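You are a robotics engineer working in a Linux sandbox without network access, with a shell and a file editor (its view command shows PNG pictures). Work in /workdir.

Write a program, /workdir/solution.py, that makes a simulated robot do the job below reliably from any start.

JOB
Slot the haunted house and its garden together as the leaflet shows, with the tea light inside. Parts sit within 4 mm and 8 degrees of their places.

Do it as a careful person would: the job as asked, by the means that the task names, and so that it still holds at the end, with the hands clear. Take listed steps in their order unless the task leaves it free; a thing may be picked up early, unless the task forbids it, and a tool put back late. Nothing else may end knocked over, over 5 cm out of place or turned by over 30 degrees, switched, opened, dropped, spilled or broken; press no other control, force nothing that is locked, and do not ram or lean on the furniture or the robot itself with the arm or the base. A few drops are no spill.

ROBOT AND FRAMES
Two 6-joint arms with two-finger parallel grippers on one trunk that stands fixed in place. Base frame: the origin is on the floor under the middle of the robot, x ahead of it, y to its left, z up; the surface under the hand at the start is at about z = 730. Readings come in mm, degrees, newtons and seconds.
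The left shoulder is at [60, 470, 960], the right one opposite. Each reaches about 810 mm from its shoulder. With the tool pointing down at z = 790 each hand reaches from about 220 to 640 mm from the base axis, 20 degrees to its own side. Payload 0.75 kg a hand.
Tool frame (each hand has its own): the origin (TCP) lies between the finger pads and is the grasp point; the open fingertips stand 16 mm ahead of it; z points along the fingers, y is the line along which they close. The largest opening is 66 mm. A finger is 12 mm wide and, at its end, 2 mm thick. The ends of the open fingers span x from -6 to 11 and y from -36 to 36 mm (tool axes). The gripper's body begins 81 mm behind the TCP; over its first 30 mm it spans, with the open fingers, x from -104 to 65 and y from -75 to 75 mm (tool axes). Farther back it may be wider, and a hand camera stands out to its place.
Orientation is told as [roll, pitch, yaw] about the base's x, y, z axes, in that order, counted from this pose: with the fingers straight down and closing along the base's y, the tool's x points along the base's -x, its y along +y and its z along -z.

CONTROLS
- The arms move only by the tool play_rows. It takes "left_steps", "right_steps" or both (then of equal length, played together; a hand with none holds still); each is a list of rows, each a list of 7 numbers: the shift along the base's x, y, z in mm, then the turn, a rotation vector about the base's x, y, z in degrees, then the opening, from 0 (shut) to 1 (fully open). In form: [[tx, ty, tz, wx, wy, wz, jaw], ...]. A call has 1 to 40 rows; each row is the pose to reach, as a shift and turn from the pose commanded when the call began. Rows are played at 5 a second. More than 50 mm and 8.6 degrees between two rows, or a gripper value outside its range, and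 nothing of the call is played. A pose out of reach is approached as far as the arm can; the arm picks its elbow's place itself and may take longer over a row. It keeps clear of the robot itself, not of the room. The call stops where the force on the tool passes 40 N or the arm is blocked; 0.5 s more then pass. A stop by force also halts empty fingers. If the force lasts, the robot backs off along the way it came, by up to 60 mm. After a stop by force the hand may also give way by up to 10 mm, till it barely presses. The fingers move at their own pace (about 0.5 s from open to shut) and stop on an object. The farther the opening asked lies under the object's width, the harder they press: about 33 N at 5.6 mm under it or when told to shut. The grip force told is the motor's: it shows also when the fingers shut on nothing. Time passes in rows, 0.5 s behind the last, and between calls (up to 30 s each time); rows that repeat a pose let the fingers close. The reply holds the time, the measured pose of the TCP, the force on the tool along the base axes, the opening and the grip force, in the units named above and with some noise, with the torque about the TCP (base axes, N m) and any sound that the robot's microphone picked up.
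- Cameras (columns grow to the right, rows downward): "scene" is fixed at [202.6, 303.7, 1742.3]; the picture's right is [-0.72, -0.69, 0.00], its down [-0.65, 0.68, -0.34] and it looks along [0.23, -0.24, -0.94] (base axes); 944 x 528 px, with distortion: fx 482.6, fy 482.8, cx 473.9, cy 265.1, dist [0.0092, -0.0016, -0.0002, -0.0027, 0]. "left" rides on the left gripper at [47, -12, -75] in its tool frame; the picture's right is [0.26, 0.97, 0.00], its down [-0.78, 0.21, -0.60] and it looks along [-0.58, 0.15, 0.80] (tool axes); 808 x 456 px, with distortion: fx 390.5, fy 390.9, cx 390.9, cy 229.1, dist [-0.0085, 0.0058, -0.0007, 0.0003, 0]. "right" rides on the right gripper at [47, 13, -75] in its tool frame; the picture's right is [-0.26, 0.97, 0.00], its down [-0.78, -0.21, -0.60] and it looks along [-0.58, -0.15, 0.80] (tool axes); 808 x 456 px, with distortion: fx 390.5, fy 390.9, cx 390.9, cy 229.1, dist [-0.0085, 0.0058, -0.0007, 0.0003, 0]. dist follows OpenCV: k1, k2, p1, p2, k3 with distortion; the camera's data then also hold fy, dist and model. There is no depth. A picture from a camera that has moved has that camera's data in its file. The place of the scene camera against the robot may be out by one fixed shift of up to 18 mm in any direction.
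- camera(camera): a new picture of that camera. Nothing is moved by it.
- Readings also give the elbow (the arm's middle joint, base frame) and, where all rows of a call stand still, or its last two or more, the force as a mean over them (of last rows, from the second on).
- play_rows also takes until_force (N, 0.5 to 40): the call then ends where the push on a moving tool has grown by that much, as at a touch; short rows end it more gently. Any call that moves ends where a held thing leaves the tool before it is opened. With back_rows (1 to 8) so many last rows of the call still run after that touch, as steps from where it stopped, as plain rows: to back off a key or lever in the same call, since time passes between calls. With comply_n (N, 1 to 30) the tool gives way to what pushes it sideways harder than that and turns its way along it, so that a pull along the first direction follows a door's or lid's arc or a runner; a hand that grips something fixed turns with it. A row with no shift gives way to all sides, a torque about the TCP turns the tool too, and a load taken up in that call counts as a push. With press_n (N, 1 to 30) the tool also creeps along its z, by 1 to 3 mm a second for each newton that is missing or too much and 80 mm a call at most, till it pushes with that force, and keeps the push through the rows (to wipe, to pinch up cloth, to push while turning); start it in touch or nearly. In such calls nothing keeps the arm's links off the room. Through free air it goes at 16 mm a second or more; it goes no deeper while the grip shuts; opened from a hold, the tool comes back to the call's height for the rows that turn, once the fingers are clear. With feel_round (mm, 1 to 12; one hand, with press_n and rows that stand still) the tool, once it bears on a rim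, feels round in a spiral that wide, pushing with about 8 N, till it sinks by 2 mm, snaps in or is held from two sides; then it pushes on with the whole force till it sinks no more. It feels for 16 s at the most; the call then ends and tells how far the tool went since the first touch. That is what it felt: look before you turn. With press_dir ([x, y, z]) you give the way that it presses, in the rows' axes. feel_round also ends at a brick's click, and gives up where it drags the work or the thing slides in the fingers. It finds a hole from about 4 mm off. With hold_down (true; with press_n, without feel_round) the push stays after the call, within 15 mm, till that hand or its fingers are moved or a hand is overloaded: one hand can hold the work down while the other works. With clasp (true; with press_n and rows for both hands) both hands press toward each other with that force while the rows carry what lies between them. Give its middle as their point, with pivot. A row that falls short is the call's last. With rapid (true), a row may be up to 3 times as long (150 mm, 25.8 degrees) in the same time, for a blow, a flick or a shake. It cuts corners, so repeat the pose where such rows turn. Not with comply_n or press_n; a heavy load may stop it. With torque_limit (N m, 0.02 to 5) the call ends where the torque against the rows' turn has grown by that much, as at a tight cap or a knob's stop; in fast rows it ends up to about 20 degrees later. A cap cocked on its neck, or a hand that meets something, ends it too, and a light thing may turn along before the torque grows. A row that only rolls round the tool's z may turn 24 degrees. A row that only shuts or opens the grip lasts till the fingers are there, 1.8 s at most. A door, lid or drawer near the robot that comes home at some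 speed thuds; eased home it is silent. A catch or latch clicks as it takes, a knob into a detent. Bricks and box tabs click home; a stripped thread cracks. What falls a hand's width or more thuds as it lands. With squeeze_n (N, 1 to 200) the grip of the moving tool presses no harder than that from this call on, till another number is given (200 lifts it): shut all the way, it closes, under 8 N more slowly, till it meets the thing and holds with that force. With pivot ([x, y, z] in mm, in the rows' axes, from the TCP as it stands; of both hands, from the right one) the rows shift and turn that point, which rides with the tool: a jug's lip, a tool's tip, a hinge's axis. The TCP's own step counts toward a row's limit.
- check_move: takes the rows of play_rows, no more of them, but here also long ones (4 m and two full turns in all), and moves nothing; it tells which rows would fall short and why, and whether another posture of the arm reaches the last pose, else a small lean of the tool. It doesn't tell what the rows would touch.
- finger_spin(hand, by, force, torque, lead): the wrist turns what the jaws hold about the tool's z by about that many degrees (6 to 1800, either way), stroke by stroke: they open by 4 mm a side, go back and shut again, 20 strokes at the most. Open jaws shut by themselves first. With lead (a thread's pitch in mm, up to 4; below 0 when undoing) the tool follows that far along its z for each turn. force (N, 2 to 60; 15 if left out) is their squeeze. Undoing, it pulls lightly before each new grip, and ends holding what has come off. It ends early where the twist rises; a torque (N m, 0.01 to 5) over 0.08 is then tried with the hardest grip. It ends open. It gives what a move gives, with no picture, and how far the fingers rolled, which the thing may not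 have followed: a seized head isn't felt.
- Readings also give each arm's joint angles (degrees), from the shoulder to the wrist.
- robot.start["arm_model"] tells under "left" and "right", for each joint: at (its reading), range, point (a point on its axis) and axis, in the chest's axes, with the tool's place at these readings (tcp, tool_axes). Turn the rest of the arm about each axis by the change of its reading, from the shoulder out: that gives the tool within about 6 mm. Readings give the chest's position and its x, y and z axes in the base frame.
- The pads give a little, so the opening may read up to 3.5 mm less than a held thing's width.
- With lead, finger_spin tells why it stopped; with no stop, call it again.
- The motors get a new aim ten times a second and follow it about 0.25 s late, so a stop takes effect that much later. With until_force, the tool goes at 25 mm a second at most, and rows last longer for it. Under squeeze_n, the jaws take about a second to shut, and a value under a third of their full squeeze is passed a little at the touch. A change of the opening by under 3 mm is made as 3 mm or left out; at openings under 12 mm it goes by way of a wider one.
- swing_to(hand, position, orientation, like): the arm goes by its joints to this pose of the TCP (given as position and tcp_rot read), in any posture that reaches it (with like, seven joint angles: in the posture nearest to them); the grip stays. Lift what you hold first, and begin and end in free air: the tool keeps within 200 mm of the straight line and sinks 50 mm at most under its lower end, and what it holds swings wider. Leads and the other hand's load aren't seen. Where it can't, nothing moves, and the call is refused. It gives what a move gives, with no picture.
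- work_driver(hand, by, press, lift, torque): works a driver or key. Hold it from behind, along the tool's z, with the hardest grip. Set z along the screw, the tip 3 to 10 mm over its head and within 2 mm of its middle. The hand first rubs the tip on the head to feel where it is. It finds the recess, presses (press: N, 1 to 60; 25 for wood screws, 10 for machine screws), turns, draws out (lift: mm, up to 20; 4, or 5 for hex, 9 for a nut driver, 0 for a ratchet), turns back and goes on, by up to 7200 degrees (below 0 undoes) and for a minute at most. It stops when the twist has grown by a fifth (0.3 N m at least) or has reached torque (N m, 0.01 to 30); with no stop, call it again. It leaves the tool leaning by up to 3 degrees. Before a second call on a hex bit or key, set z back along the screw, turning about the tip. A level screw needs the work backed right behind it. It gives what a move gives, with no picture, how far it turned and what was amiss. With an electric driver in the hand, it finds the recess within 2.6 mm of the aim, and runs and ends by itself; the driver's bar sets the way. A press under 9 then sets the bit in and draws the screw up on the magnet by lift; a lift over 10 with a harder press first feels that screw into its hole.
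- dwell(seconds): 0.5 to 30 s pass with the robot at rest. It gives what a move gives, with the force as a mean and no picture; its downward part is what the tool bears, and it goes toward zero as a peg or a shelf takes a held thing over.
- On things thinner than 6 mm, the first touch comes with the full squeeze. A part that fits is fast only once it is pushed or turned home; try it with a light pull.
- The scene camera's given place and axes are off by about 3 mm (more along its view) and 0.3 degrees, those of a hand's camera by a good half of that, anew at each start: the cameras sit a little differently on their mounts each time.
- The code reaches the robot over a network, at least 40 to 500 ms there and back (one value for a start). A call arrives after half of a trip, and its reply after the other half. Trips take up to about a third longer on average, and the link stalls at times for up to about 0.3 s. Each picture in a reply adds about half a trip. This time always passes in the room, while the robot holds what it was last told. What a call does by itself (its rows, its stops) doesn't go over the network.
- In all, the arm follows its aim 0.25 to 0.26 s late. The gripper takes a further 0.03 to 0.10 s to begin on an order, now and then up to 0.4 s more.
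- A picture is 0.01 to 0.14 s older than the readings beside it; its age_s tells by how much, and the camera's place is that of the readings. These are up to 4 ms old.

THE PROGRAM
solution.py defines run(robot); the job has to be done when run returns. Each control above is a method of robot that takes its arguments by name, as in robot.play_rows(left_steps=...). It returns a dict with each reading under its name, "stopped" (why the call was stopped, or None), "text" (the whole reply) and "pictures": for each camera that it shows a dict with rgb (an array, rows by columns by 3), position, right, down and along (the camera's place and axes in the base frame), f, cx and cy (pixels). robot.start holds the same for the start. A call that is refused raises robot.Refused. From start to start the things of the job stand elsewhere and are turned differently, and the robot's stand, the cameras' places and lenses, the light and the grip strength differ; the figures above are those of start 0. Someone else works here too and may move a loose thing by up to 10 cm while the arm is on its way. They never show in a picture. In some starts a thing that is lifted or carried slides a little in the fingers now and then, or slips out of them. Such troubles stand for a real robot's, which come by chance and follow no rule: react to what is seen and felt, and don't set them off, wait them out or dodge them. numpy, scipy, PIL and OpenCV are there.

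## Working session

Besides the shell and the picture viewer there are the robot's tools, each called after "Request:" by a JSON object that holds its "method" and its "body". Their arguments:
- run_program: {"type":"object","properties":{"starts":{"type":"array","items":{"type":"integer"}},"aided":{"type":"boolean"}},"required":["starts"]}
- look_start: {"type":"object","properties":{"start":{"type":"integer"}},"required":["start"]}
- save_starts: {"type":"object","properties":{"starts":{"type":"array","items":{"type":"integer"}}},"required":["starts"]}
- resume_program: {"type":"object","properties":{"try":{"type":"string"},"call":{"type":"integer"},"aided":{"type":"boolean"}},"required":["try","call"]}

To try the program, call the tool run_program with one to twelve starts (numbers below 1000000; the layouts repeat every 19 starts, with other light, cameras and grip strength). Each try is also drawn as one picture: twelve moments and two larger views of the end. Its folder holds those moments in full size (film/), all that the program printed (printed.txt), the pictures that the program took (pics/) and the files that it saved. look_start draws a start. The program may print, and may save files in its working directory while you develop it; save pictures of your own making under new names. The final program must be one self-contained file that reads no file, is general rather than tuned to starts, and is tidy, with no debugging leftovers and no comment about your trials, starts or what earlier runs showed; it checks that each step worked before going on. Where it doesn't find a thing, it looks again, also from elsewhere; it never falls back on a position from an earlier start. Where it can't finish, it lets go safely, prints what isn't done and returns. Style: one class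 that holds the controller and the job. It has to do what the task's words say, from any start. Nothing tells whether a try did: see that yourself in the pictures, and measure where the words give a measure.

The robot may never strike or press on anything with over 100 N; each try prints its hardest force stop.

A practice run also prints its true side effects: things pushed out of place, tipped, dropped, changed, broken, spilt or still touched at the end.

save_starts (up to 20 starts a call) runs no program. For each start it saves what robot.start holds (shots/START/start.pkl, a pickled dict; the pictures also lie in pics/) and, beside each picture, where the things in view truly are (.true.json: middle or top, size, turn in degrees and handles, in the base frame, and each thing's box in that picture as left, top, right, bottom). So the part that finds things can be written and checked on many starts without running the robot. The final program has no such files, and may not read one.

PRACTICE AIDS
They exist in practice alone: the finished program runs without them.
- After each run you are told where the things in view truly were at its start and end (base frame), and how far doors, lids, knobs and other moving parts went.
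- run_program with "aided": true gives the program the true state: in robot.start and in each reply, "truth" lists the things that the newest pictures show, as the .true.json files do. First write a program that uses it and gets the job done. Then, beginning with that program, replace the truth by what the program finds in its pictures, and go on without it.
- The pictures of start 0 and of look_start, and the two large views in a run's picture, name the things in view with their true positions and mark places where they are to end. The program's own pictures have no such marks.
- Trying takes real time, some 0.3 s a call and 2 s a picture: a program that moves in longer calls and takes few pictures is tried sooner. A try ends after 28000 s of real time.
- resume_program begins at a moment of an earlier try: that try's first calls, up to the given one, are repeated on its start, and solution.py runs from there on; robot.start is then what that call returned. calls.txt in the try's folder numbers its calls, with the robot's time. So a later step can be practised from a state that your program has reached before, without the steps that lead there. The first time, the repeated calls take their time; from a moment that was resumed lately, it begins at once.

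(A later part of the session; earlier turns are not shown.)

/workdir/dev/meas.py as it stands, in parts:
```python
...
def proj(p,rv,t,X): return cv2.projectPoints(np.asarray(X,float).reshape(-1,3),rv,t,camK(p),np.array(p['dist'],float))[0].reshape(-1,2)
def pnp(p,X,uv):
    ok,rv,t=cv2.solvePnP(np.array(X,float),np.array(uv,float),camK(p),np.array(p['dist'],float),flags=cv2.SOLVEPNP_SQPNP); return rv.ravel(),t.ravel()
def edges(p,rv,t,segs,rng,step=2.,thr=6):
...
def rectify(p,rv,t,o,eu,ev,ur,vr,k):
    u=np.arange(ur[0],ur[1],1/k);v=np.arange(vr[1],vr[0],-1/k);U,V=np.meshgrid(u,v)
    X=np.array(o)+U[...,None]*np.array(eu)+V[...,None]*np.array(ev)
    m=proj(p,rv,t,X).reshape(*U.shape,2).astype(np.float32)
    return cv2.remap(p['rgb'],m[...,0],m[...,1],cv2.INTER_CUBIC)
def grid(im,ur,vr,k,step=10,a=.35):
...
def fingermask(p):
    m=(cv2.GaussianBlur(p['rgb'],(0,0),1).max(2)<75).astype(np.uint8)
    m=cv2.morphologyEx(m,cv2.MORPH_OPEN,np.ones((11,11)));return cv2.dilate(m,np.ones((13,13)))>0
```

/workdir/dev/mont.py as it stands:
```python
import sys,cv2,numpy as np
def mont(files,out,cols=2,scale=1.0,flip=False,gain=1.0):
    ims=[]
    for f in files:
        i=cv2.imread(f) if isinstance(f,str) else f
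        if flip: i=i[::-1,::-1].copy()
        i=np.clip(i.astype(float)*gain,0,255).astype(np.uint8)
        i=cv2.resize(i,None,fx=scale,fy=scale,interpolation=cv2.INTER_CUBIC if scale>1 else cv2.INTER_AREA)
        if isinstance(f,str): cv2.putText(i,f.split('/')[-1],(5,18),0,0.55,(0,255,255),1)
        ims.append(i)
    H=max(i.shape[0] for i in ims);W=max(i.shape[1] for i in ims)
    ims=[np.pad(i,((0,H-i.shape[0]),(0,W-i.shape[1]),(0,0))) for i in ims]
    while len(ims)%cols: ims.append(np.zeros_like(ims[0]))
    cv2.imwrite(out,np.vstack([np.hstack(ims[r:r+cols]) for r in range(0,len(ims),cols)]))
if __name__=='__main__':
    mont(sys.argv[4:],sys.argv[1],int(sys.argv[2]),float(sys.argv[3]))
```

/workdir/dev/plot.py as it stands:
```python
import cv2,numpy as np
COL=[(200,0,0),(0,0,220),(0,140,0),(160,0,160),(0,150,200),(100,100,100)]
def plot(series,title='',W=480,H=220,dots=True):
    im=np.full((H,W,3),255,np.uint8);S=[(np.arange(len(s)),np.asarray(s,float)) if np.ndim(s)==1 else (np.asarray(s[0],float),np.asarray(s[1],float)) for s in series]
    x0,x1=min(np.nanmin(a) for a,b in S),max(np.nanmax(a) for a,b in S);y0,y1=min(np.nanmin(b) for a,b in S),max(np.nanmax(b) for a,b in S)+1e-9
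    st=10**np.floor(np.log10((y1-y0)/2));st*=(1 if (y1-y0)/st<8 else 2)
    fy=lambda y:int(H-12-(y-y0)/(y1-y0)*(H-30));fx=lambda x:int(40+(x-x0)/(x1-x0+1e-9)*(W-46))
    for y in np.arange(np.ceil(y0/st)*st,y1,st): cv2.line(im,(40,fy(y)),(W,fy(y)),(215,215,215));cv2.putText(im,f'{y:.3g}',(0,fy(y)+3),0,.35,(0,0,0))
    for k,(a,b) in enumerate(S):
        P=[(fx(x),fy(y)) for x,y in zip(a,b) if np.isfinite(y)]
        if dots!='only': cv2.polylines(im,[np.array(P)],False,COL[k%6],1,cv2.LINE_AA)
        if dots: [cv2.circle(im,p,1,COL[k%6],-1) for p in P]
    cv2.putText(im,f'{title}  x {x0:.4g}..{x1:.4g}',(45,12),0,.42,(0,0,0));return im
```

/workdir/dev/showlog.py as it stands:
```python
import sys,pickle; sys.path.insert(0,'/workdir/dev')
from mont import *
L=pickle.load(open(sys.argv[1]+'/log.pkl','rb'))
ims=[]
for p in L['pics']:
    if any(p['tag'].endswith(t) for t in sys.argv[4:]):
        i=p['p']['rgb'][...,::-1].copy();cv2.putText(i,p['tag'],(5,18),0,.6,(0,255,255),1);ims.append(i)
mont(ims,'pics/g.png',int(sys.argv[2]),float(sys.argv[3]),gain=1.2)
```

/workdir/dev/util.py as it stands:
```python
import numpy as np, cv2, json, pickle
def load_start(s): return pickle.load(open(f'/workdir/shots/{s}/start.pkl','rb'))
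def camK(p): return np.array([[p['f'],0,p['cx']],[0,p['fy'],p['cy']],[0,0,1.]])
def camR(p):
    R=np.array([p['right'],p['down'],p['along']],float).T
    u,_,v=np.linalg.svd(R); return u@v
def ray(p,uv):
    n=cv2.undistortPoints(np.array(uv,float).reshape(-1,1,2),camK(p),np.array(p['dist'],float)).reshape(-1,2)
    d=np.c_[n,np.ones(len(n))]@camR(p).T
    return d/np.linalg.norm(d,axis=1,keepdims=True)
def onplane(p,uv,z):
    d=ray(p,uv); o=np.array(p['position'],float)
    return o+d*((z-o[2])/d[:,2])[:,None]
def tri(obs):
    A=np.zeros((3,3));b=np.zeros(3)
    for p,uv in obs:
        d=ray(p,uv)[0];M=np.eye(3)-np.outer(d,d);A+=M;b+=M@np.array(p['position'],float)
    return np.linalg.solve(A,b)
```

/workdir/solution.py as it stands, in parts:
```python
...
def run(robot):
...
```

View /workdir/pics/g.png

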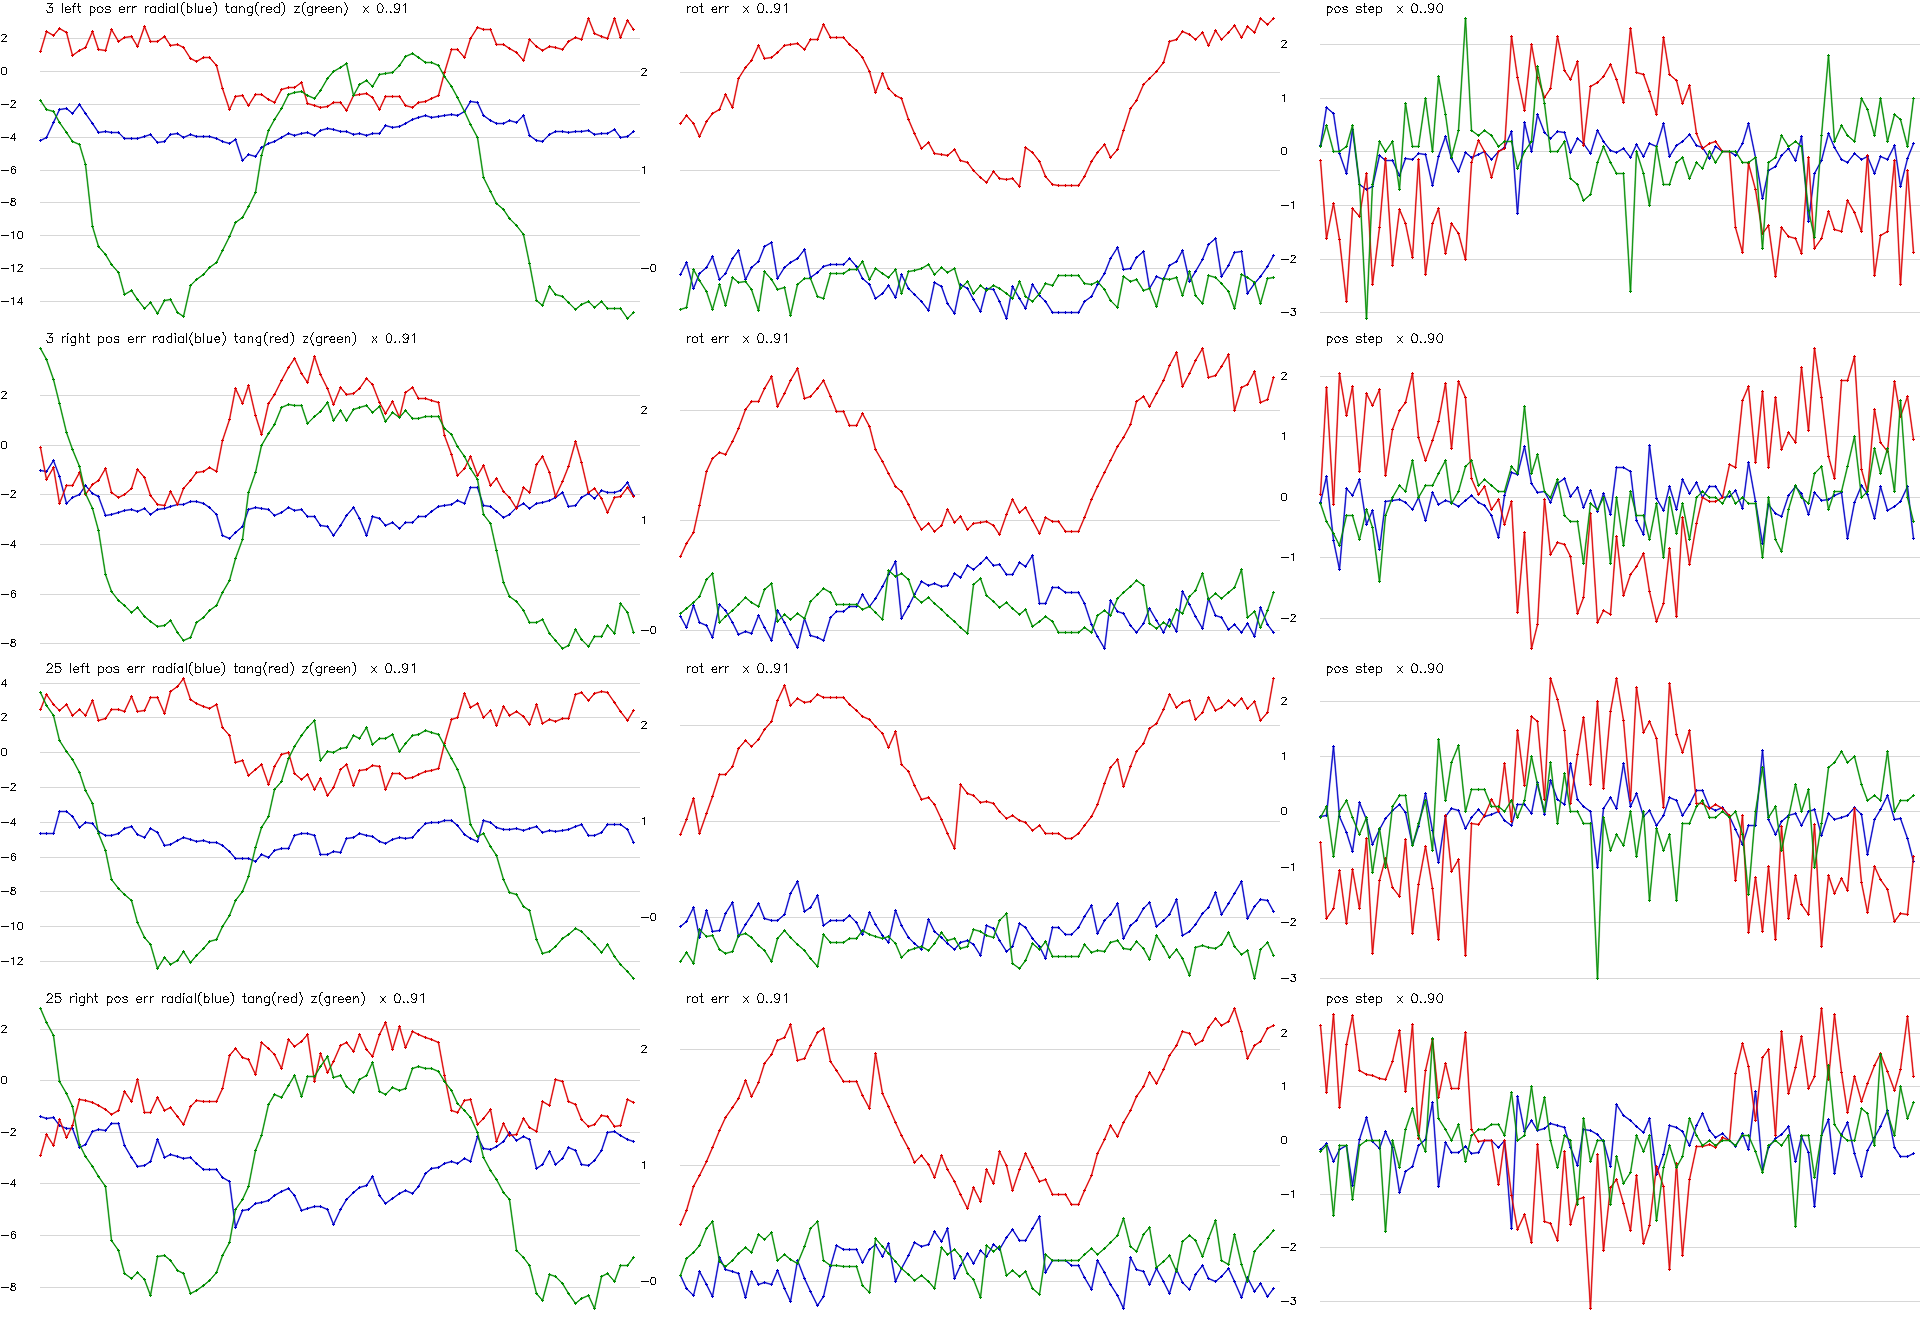

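```bash
cd /workdir
cat > /tmp/a.py <<'E'
import sys,pickle; sys.path.insert(0,'/workdir/dev')
from meas import *;from mont import mont
ims=[]
def P(run,tag): return [p for p in pickle.load(open(f'runs/{run}/log.pkl','rb'))['pics'] if p['tag']==tag][0]
for run,tag,box in(('012_start3','fence_a',(290,40,500,340)),('012_start3','side_a',(250,10,540,360)),('012_start3','door_b',(270,60,570,360)),('012_start3','window_b',(270,0,580,320)),('013_start3','grave_a',(290,110,480,280)),('013_start3','pumpkin_a',(290,110,480,280))):
    im=P(run,tag)['p']['rgb'][box[1]:box[3],box[0]:box[2]];k=2 if run[:3]=='012' else 3.5
    im=cv2.resize(im,None,fx=k,fy=k,interpolation=cv2.INTER_CUBIC)[...,::-1].copy()
    for x in range((box[0]+19)//20*20,box[2],20): cv2.line(im,(int((x-box[0]+.5)*k),0),(int((x-box[0]+.5)*k),8),(0,0,255));cv2.putText(im,str(x),(int((x-box[0])*k)-10,20),0,.35,(0,0,255))
    for y in range((box[1]+19)//20*20,box[3],20): cv2.line(im,(0,int((y-box[1]+.5)*k)),(8,int((y-box[1]+.5)*k)),(0,0,255));cv2.putText(im,str(y),(10,int((y-box[1])*k)+4),0,.35,(0,0,255))
    ims.append(im)
mont(ims,'pics/g.png',3,gain=1.15)
E
python3 /tmp/a.py
```

```text
(no output)
```

View /workdir/pics/g.png

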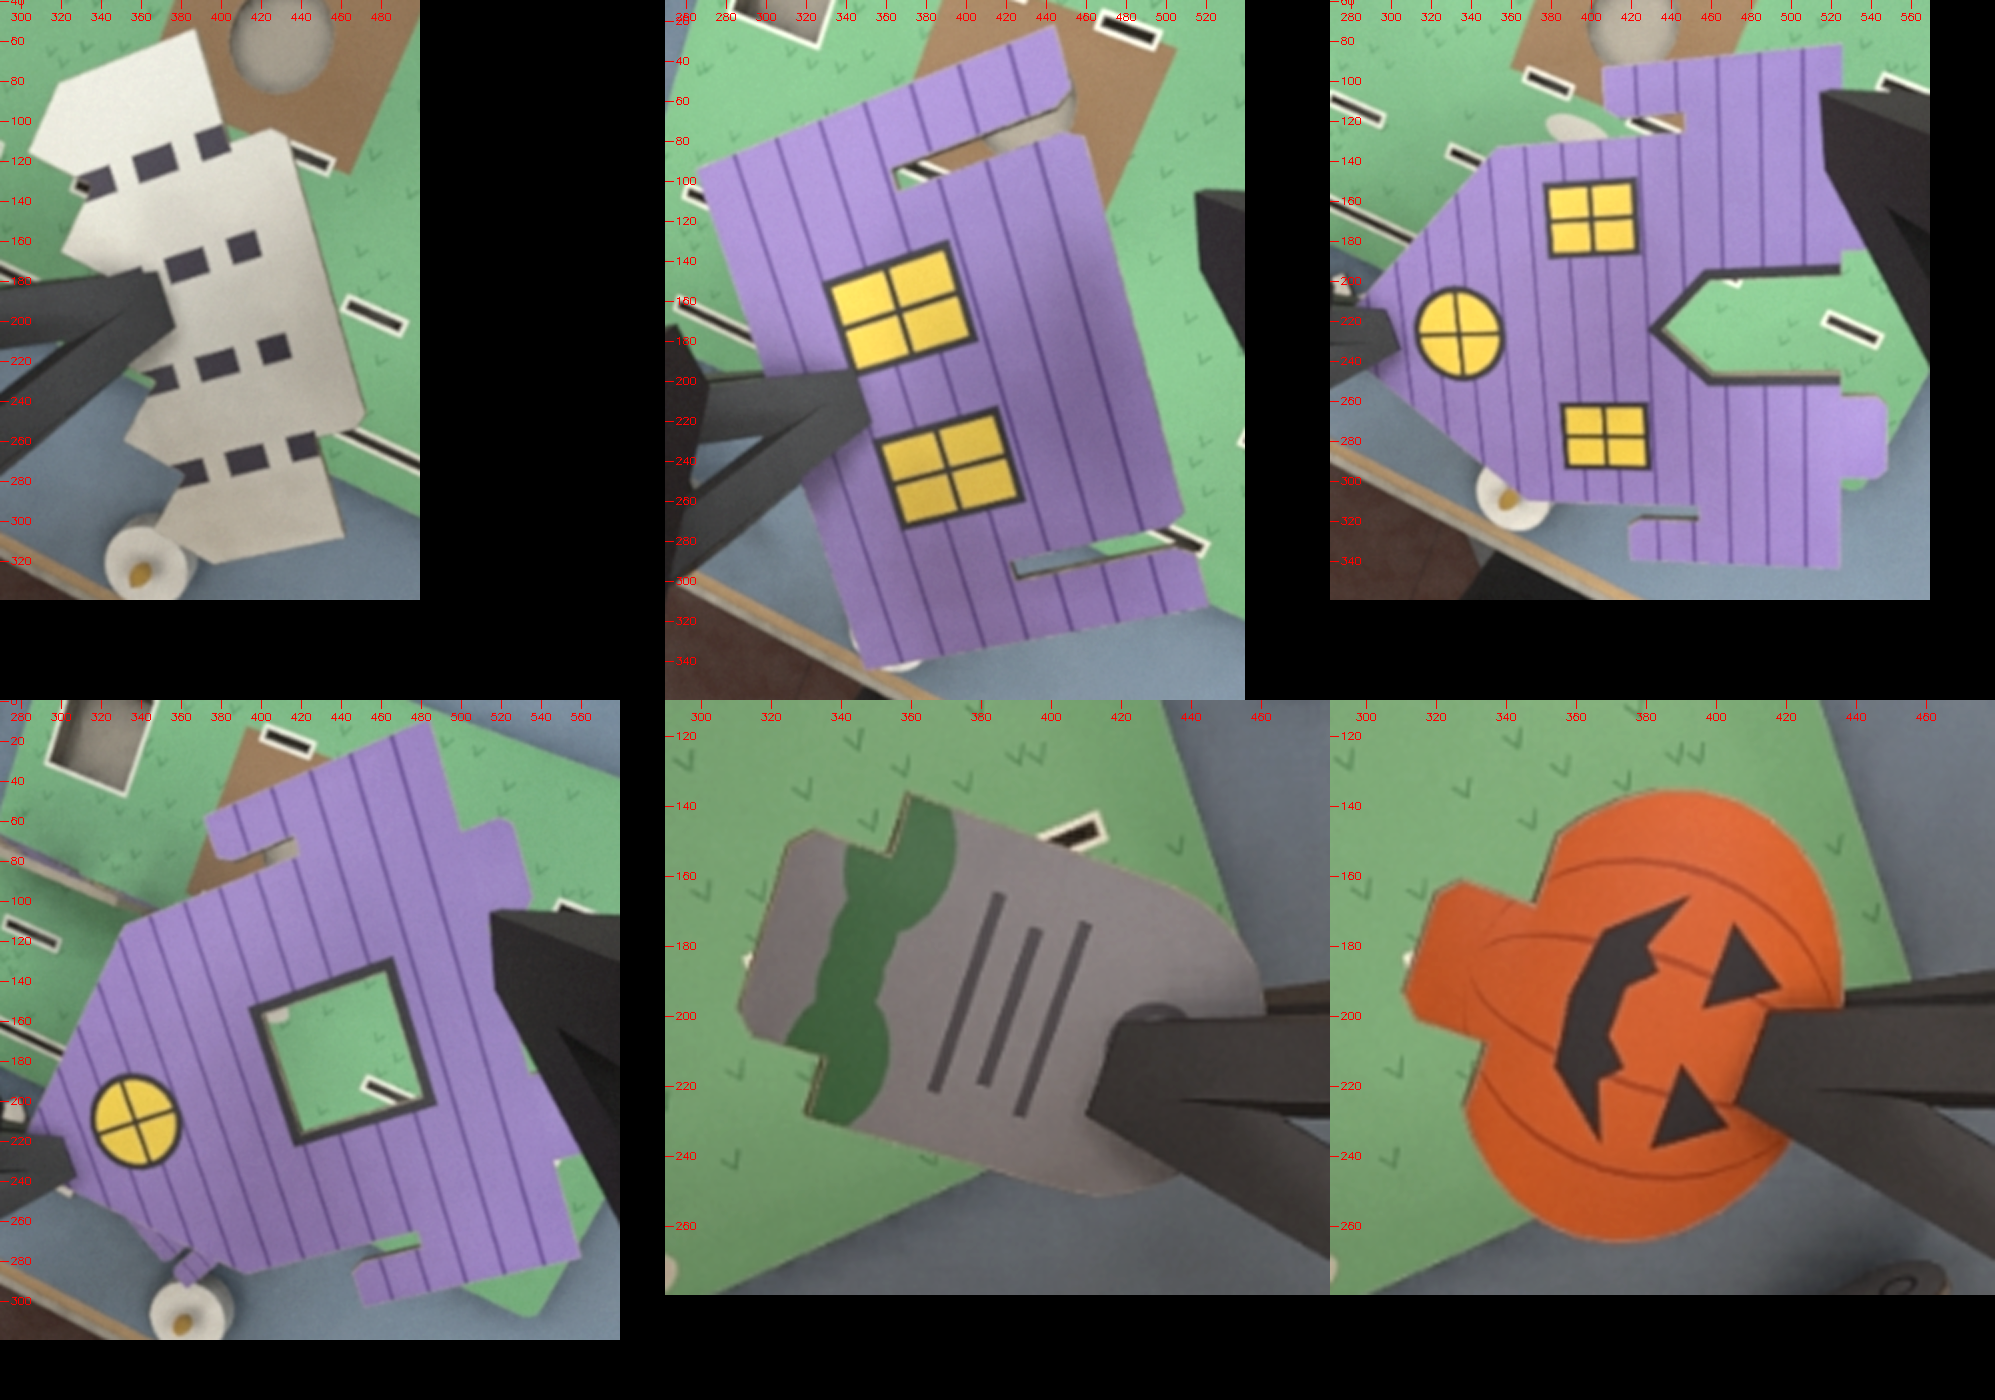

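```bash
cd /workdir && cat > dev/cardfit.py <<'E'
import sys,pickle; sys.path.insert(0,'/workdir/dev')
from meas import *;from mont import mont
np.set_printoptions(suppress=True,precision=2,linewidth=200)
def P(run,tag): return [p for p in pickle.load(open(f'/workdir/runs/{run}/log.pkl','rb'))['pics'] if p['tag']==tag][0]
def mirror(h): return list(h)+[(-a,b) for a,b in h[::-1] if a!=0]
def box(u0,u1,v0,v1): return [(u0,v0),(u1,v0),(u1,v1),(u0,v1)]
def segs(polys): return [((*a,0),(*b,0)) for o in polys for a,b in zip(o,list(o[1:])+[o[0]])]
def cardfit(views,fn,par,rngs=(4,3,2,1.5),prior=.3):
    names=list(par);x=np.array([par[n] for n in names],float);x0=x.copy();poses=[np.r_[v[1],v[2]] for v in views]
    for rng in rngs:
        S=np.array(segs(fn(**dict(zip(names,x)))),float);D=[]
        for (p,_,_),ps in zip(views,poses):
            X,n,m,I,_=edges(p,ps[:3],ps[3:],S,rng,step=1.);t=np.linalg.norm(X-S[I,0],axis=1)/np.linalg.norm(S[I,1]-S[I,0],axis=1)
            k=~fingermask(p)[m[:,1].astype(int),m[:,0].astype(int)] if p.get('mask',True) else np.ones(len(m),bool);D.append((I[k],t[k],n[k],m[k]))
        def f(z):
            S=np.array(segs(fn(**dict(zip(names,z[:len(x)])))),float);r=[(z[:len(x)]-x0)*prior]
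            for k,((p,_,_),(I,t,n,m)) in enumerate(zip(views,D)):
                ps=z[len(x)+6*k:][:6];r.append(((proj(p,ps[:3],ps[3:],S[I,0]+(S[I,1]-S[I,0])*t[:,None])-m)*n).sum(1))
            return np.concatenate(r)
        r=least_squares(f,np.r_[x,np.concatenate(poses)],loss='cauchy',f_scale=.4,x_scale=[1]*len(x)+[.01,.01,.01,1,1,1]*len(views),max_nfev=30);x=r.x[:len(x)];poses=list(r.x[len(x):].reshape(-1,6))
    print({n:round(float(v),2) for n,v in zip(names,x)},np.median(np.abs(r.fun)))
    return dict(zip(names,x)),poses
def show(p,ps,ur,vr,k,polys=(),step=5):
    im=rectify(p,ps[:3],ps[3:],(0,0,0),(1,0,0),(0,1,0),ur,vr,k);im=grid(im,ur,vr,k,step,.25)
    for o in polys: cv2.polylines(im,[np.round(np.array([((a-ur[0])*k,(vr[1]-b)*k) for a,b in o])*8).astype(int)],True,(0,255,255),1,cv2.LINE_AA,3)
    return im[...,::-1]
def start(run,tag,X,uv):
    p=P(run,tag)['p'];return (p,*pnp(p,[(*a,0) for a in X],uv))
E
cat > /tmp/a.py <<'E'
import sys; sys.path.insert(0,'/workdir/dev')
from cardfit import *
ims=[]
def tab(a,b,c=1.5): return [(a,0),(a,-9+c),(a+c,-9),(b-c,-9),(b,-9+c),(b,0)]
def side(s0,s1,sh,c,w0,w1,z0,z1,H): return [mirror([(s0-c,0),(s0,c),(s0,sh),(s1,sh),(s1,c),(s1+c,0),(47,0),(47,H)]),box(w0,w1,z0,z1),box(-w1,-w0,z0,z1)]
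V=[start('012_start3','side_a',[(47,0),(47,63),(-47,63),(-47,0)],[(445,23),(266,95),(349,344),(521,313)]),start('012_start3','side_b',[(47,0),(47,63),(-47,63),(-47,0)],[(446,-2),(264,80),(356,336),(533,295)])]
pr,ps=cardfit(V,side,dict(s0=32,s1=36,sh=31,c=1.5,w0=6,w1=22,z0=31,z1=53,H=63));ims.append(show(V[0][0],ps[0],(-52,52),(-12,70),6,side(**pr)))
def gable(b,e,n,ne,eh,c,ap): return mirror([*tab(15,33),(54,0),(54,eh),(e+c,eh),(e,eh-c),(e,n),(b,n),(b,ne),(0,ap)])
G=dict(b=40,e=44,n=31,ne=76,eh=45,c=1.5,ap=115)
X=[(54,0),(54,45),(40,76),(-40,76),(-54,45),(-54,0)]
V=[start('012_start3','door_b',X,[(526,82),(406,93),(352,134),(368,309),(419,339),(525,344)]),start('012_start3','window_b',X,[(484,10),(372,58),(332,112),(392,286),(452,303),(560,278)]),start('012_start3','window_a',X,[(484,18),(369,63),(327,117),(385,295),(443,313),(553,292)])]
fn=lambda **k:[gable(**k)]
pr,ps=cardfit(V,fn,G);ims+=[show(V[i][0],ps[i],(-58,58),(-12,118),6,fn(**pr)) for i in(0,1)]
def fence(h,t): return [mirror([*tab(-25,25)[3:],(43,0),(43,h),(36,t),(29,h),(25,h),(18,t),(11,h),(7,h),(0,t)])]
V=[start('012_start3','fence_a',[(43,0),(43,25),(-43,25),(-43,0)],[(387,54),(319,81),(396,321),(462,308)])]
pr,ps=cardfit(V,fence,dict(h=25,t=33));ims.append(show(V[0][0],ps[0],(-48,48),(-12,38),6.5,fence(**pr)))
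def grave(h): return [mirror([*tab(-10,10)[3:],(16,0)]+[(16*np.cos(a),h+16*np.sin(a)) for a in np.radians(np.arange(0,89,15))]+[(0,h+16)])]
V=[start('013_start3','grave_a',[(-16,0),(16,0),(8.5,-9),(-8.5,-9),(-16,27)],[(359,136),(330,227),(310,198),(325,151),(432,162)])]
pr,ps=cardfit(V,grave,dict(h=27));ims.append(show(V[0][0],ps[0],(-22,22),(-12,46),12,grave(**pr)))
def pump(z,b):
    a0=np.arcsin(-z/b);return [mirror([*tab(-7,7)[3:]]+[(23*np.cos(a),z+b*np.sin(a)) for a in np.linspace(a0,np.pi/2-.15,14)])]
V=[start('013_start3','pumpkin_a',[(-14,0),(14,0),(5.5,-9),(-5.5,-9),(-23,15),(23,15)],[(355,148),(328,226),(311,193),(320,165),(403,138),(358,261)])]
pr,ps=cardfit(V,pump,dict(z=15,b=19));ims.append(show(V[0][0],ps[0],(-27,27),(-12,46),12,pump(**pr)))
mont([ims[i] for i in(1,2,0,4,5,3)],'pics/g.png',3)
E
python3 /tmp/a.py
```

```text
{'s0': 32.15, 's1': 35.83, 'sh': 30.2, 'c': 2.21, 'w0': 6.9, 'w1': 21.17, 'z0': 30.87, 'z1': 54.86, 'H': 63.04} 0.18999872327303324
{'b': 40.19, 'e': 43.77, 'n': 30.05, 'ne': 70.55, 'eh': 46.06, 'c': 2.31, 'ap': 103.74} 0.20771226504953416
{'h': 24.04, 't': 32.06} 0.20812234341587238
{'h': 26.37} 0.1726345213788345
{'z': 14.82, 'b': 18.29} 0.16392409742735525/tmp/a.py:21: RuntimeWarning: invalid value encountered in arcsin
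  a0=np.arcsin(-z/b);return [mirror([*tab(-7,7)[3:]]+[(23*np.cos(a),z+b*np.sin(a)) for a in np.linspace(a0,np.pi/2-.15,14)])]
```

View /workdir/pics/g.png

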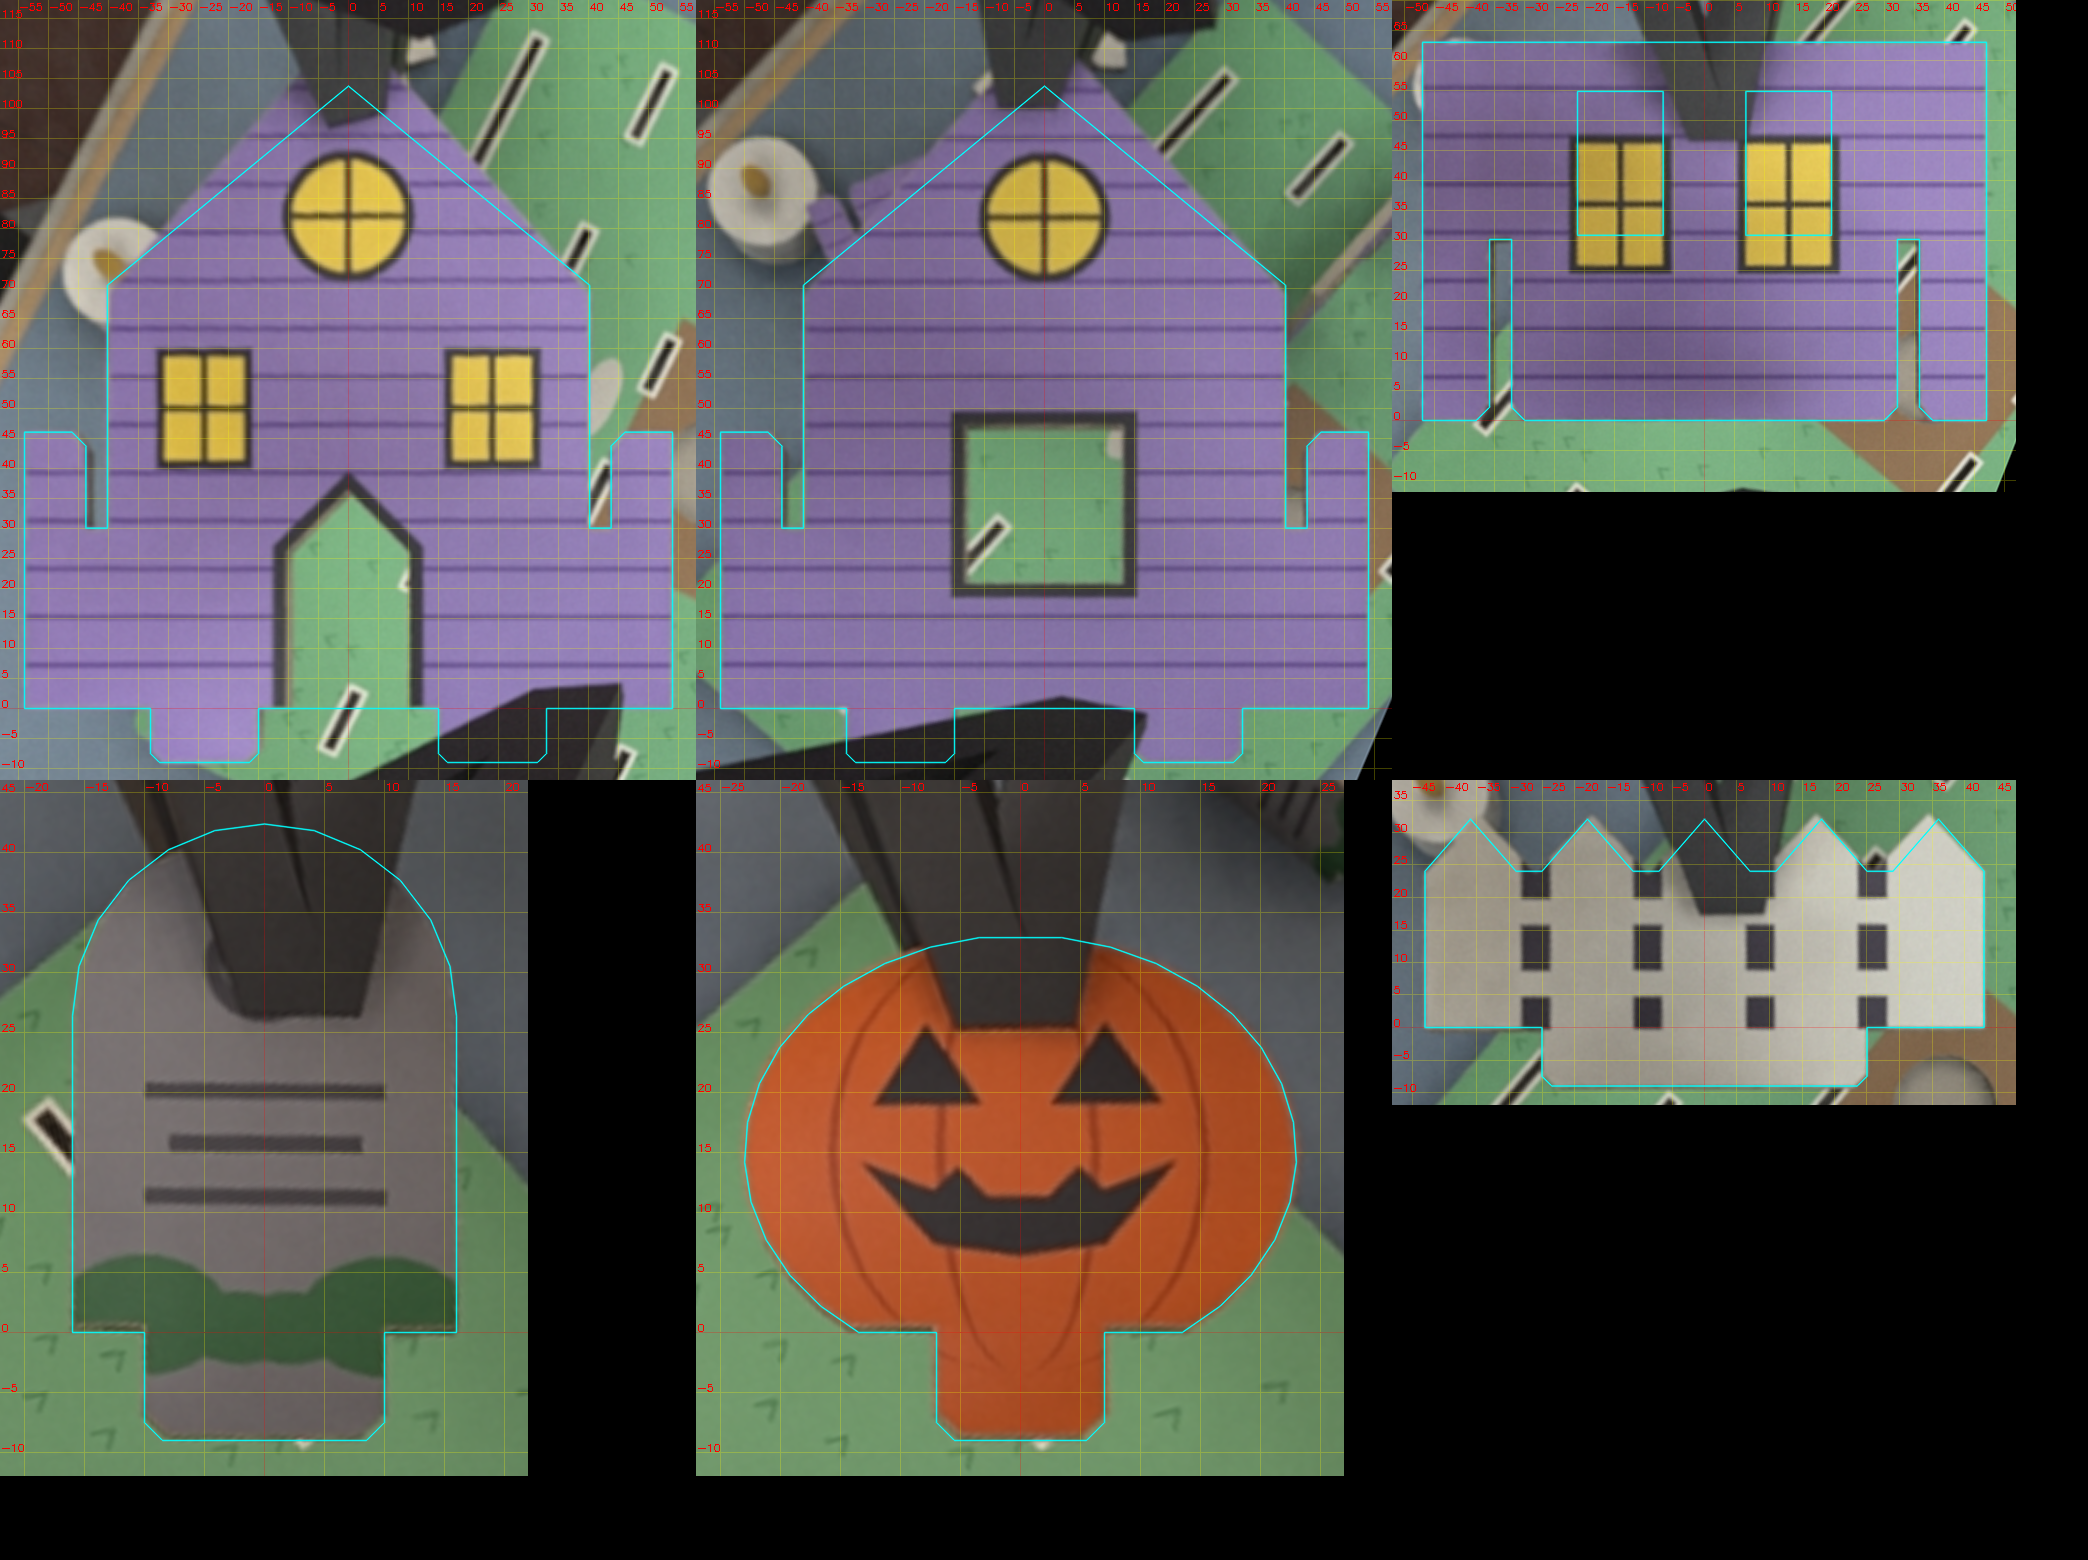

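```bash
cd /workdir
cat > /tmp/a.py <<'E'
import sys; sys.path.insert(0,'/workdir/dev')
from cardfit import *
L=pickle.load(open('runs/007_start3/log.pkl','rb'))
mont([L['pics'][i]['p']['rgb'][...,::-1] for i in(25,26,27,28,29,13)],'pics/g.png',2,1.2,gain=1.3)
E
python3 /tmp/a.py
```

```text
(no output)
```

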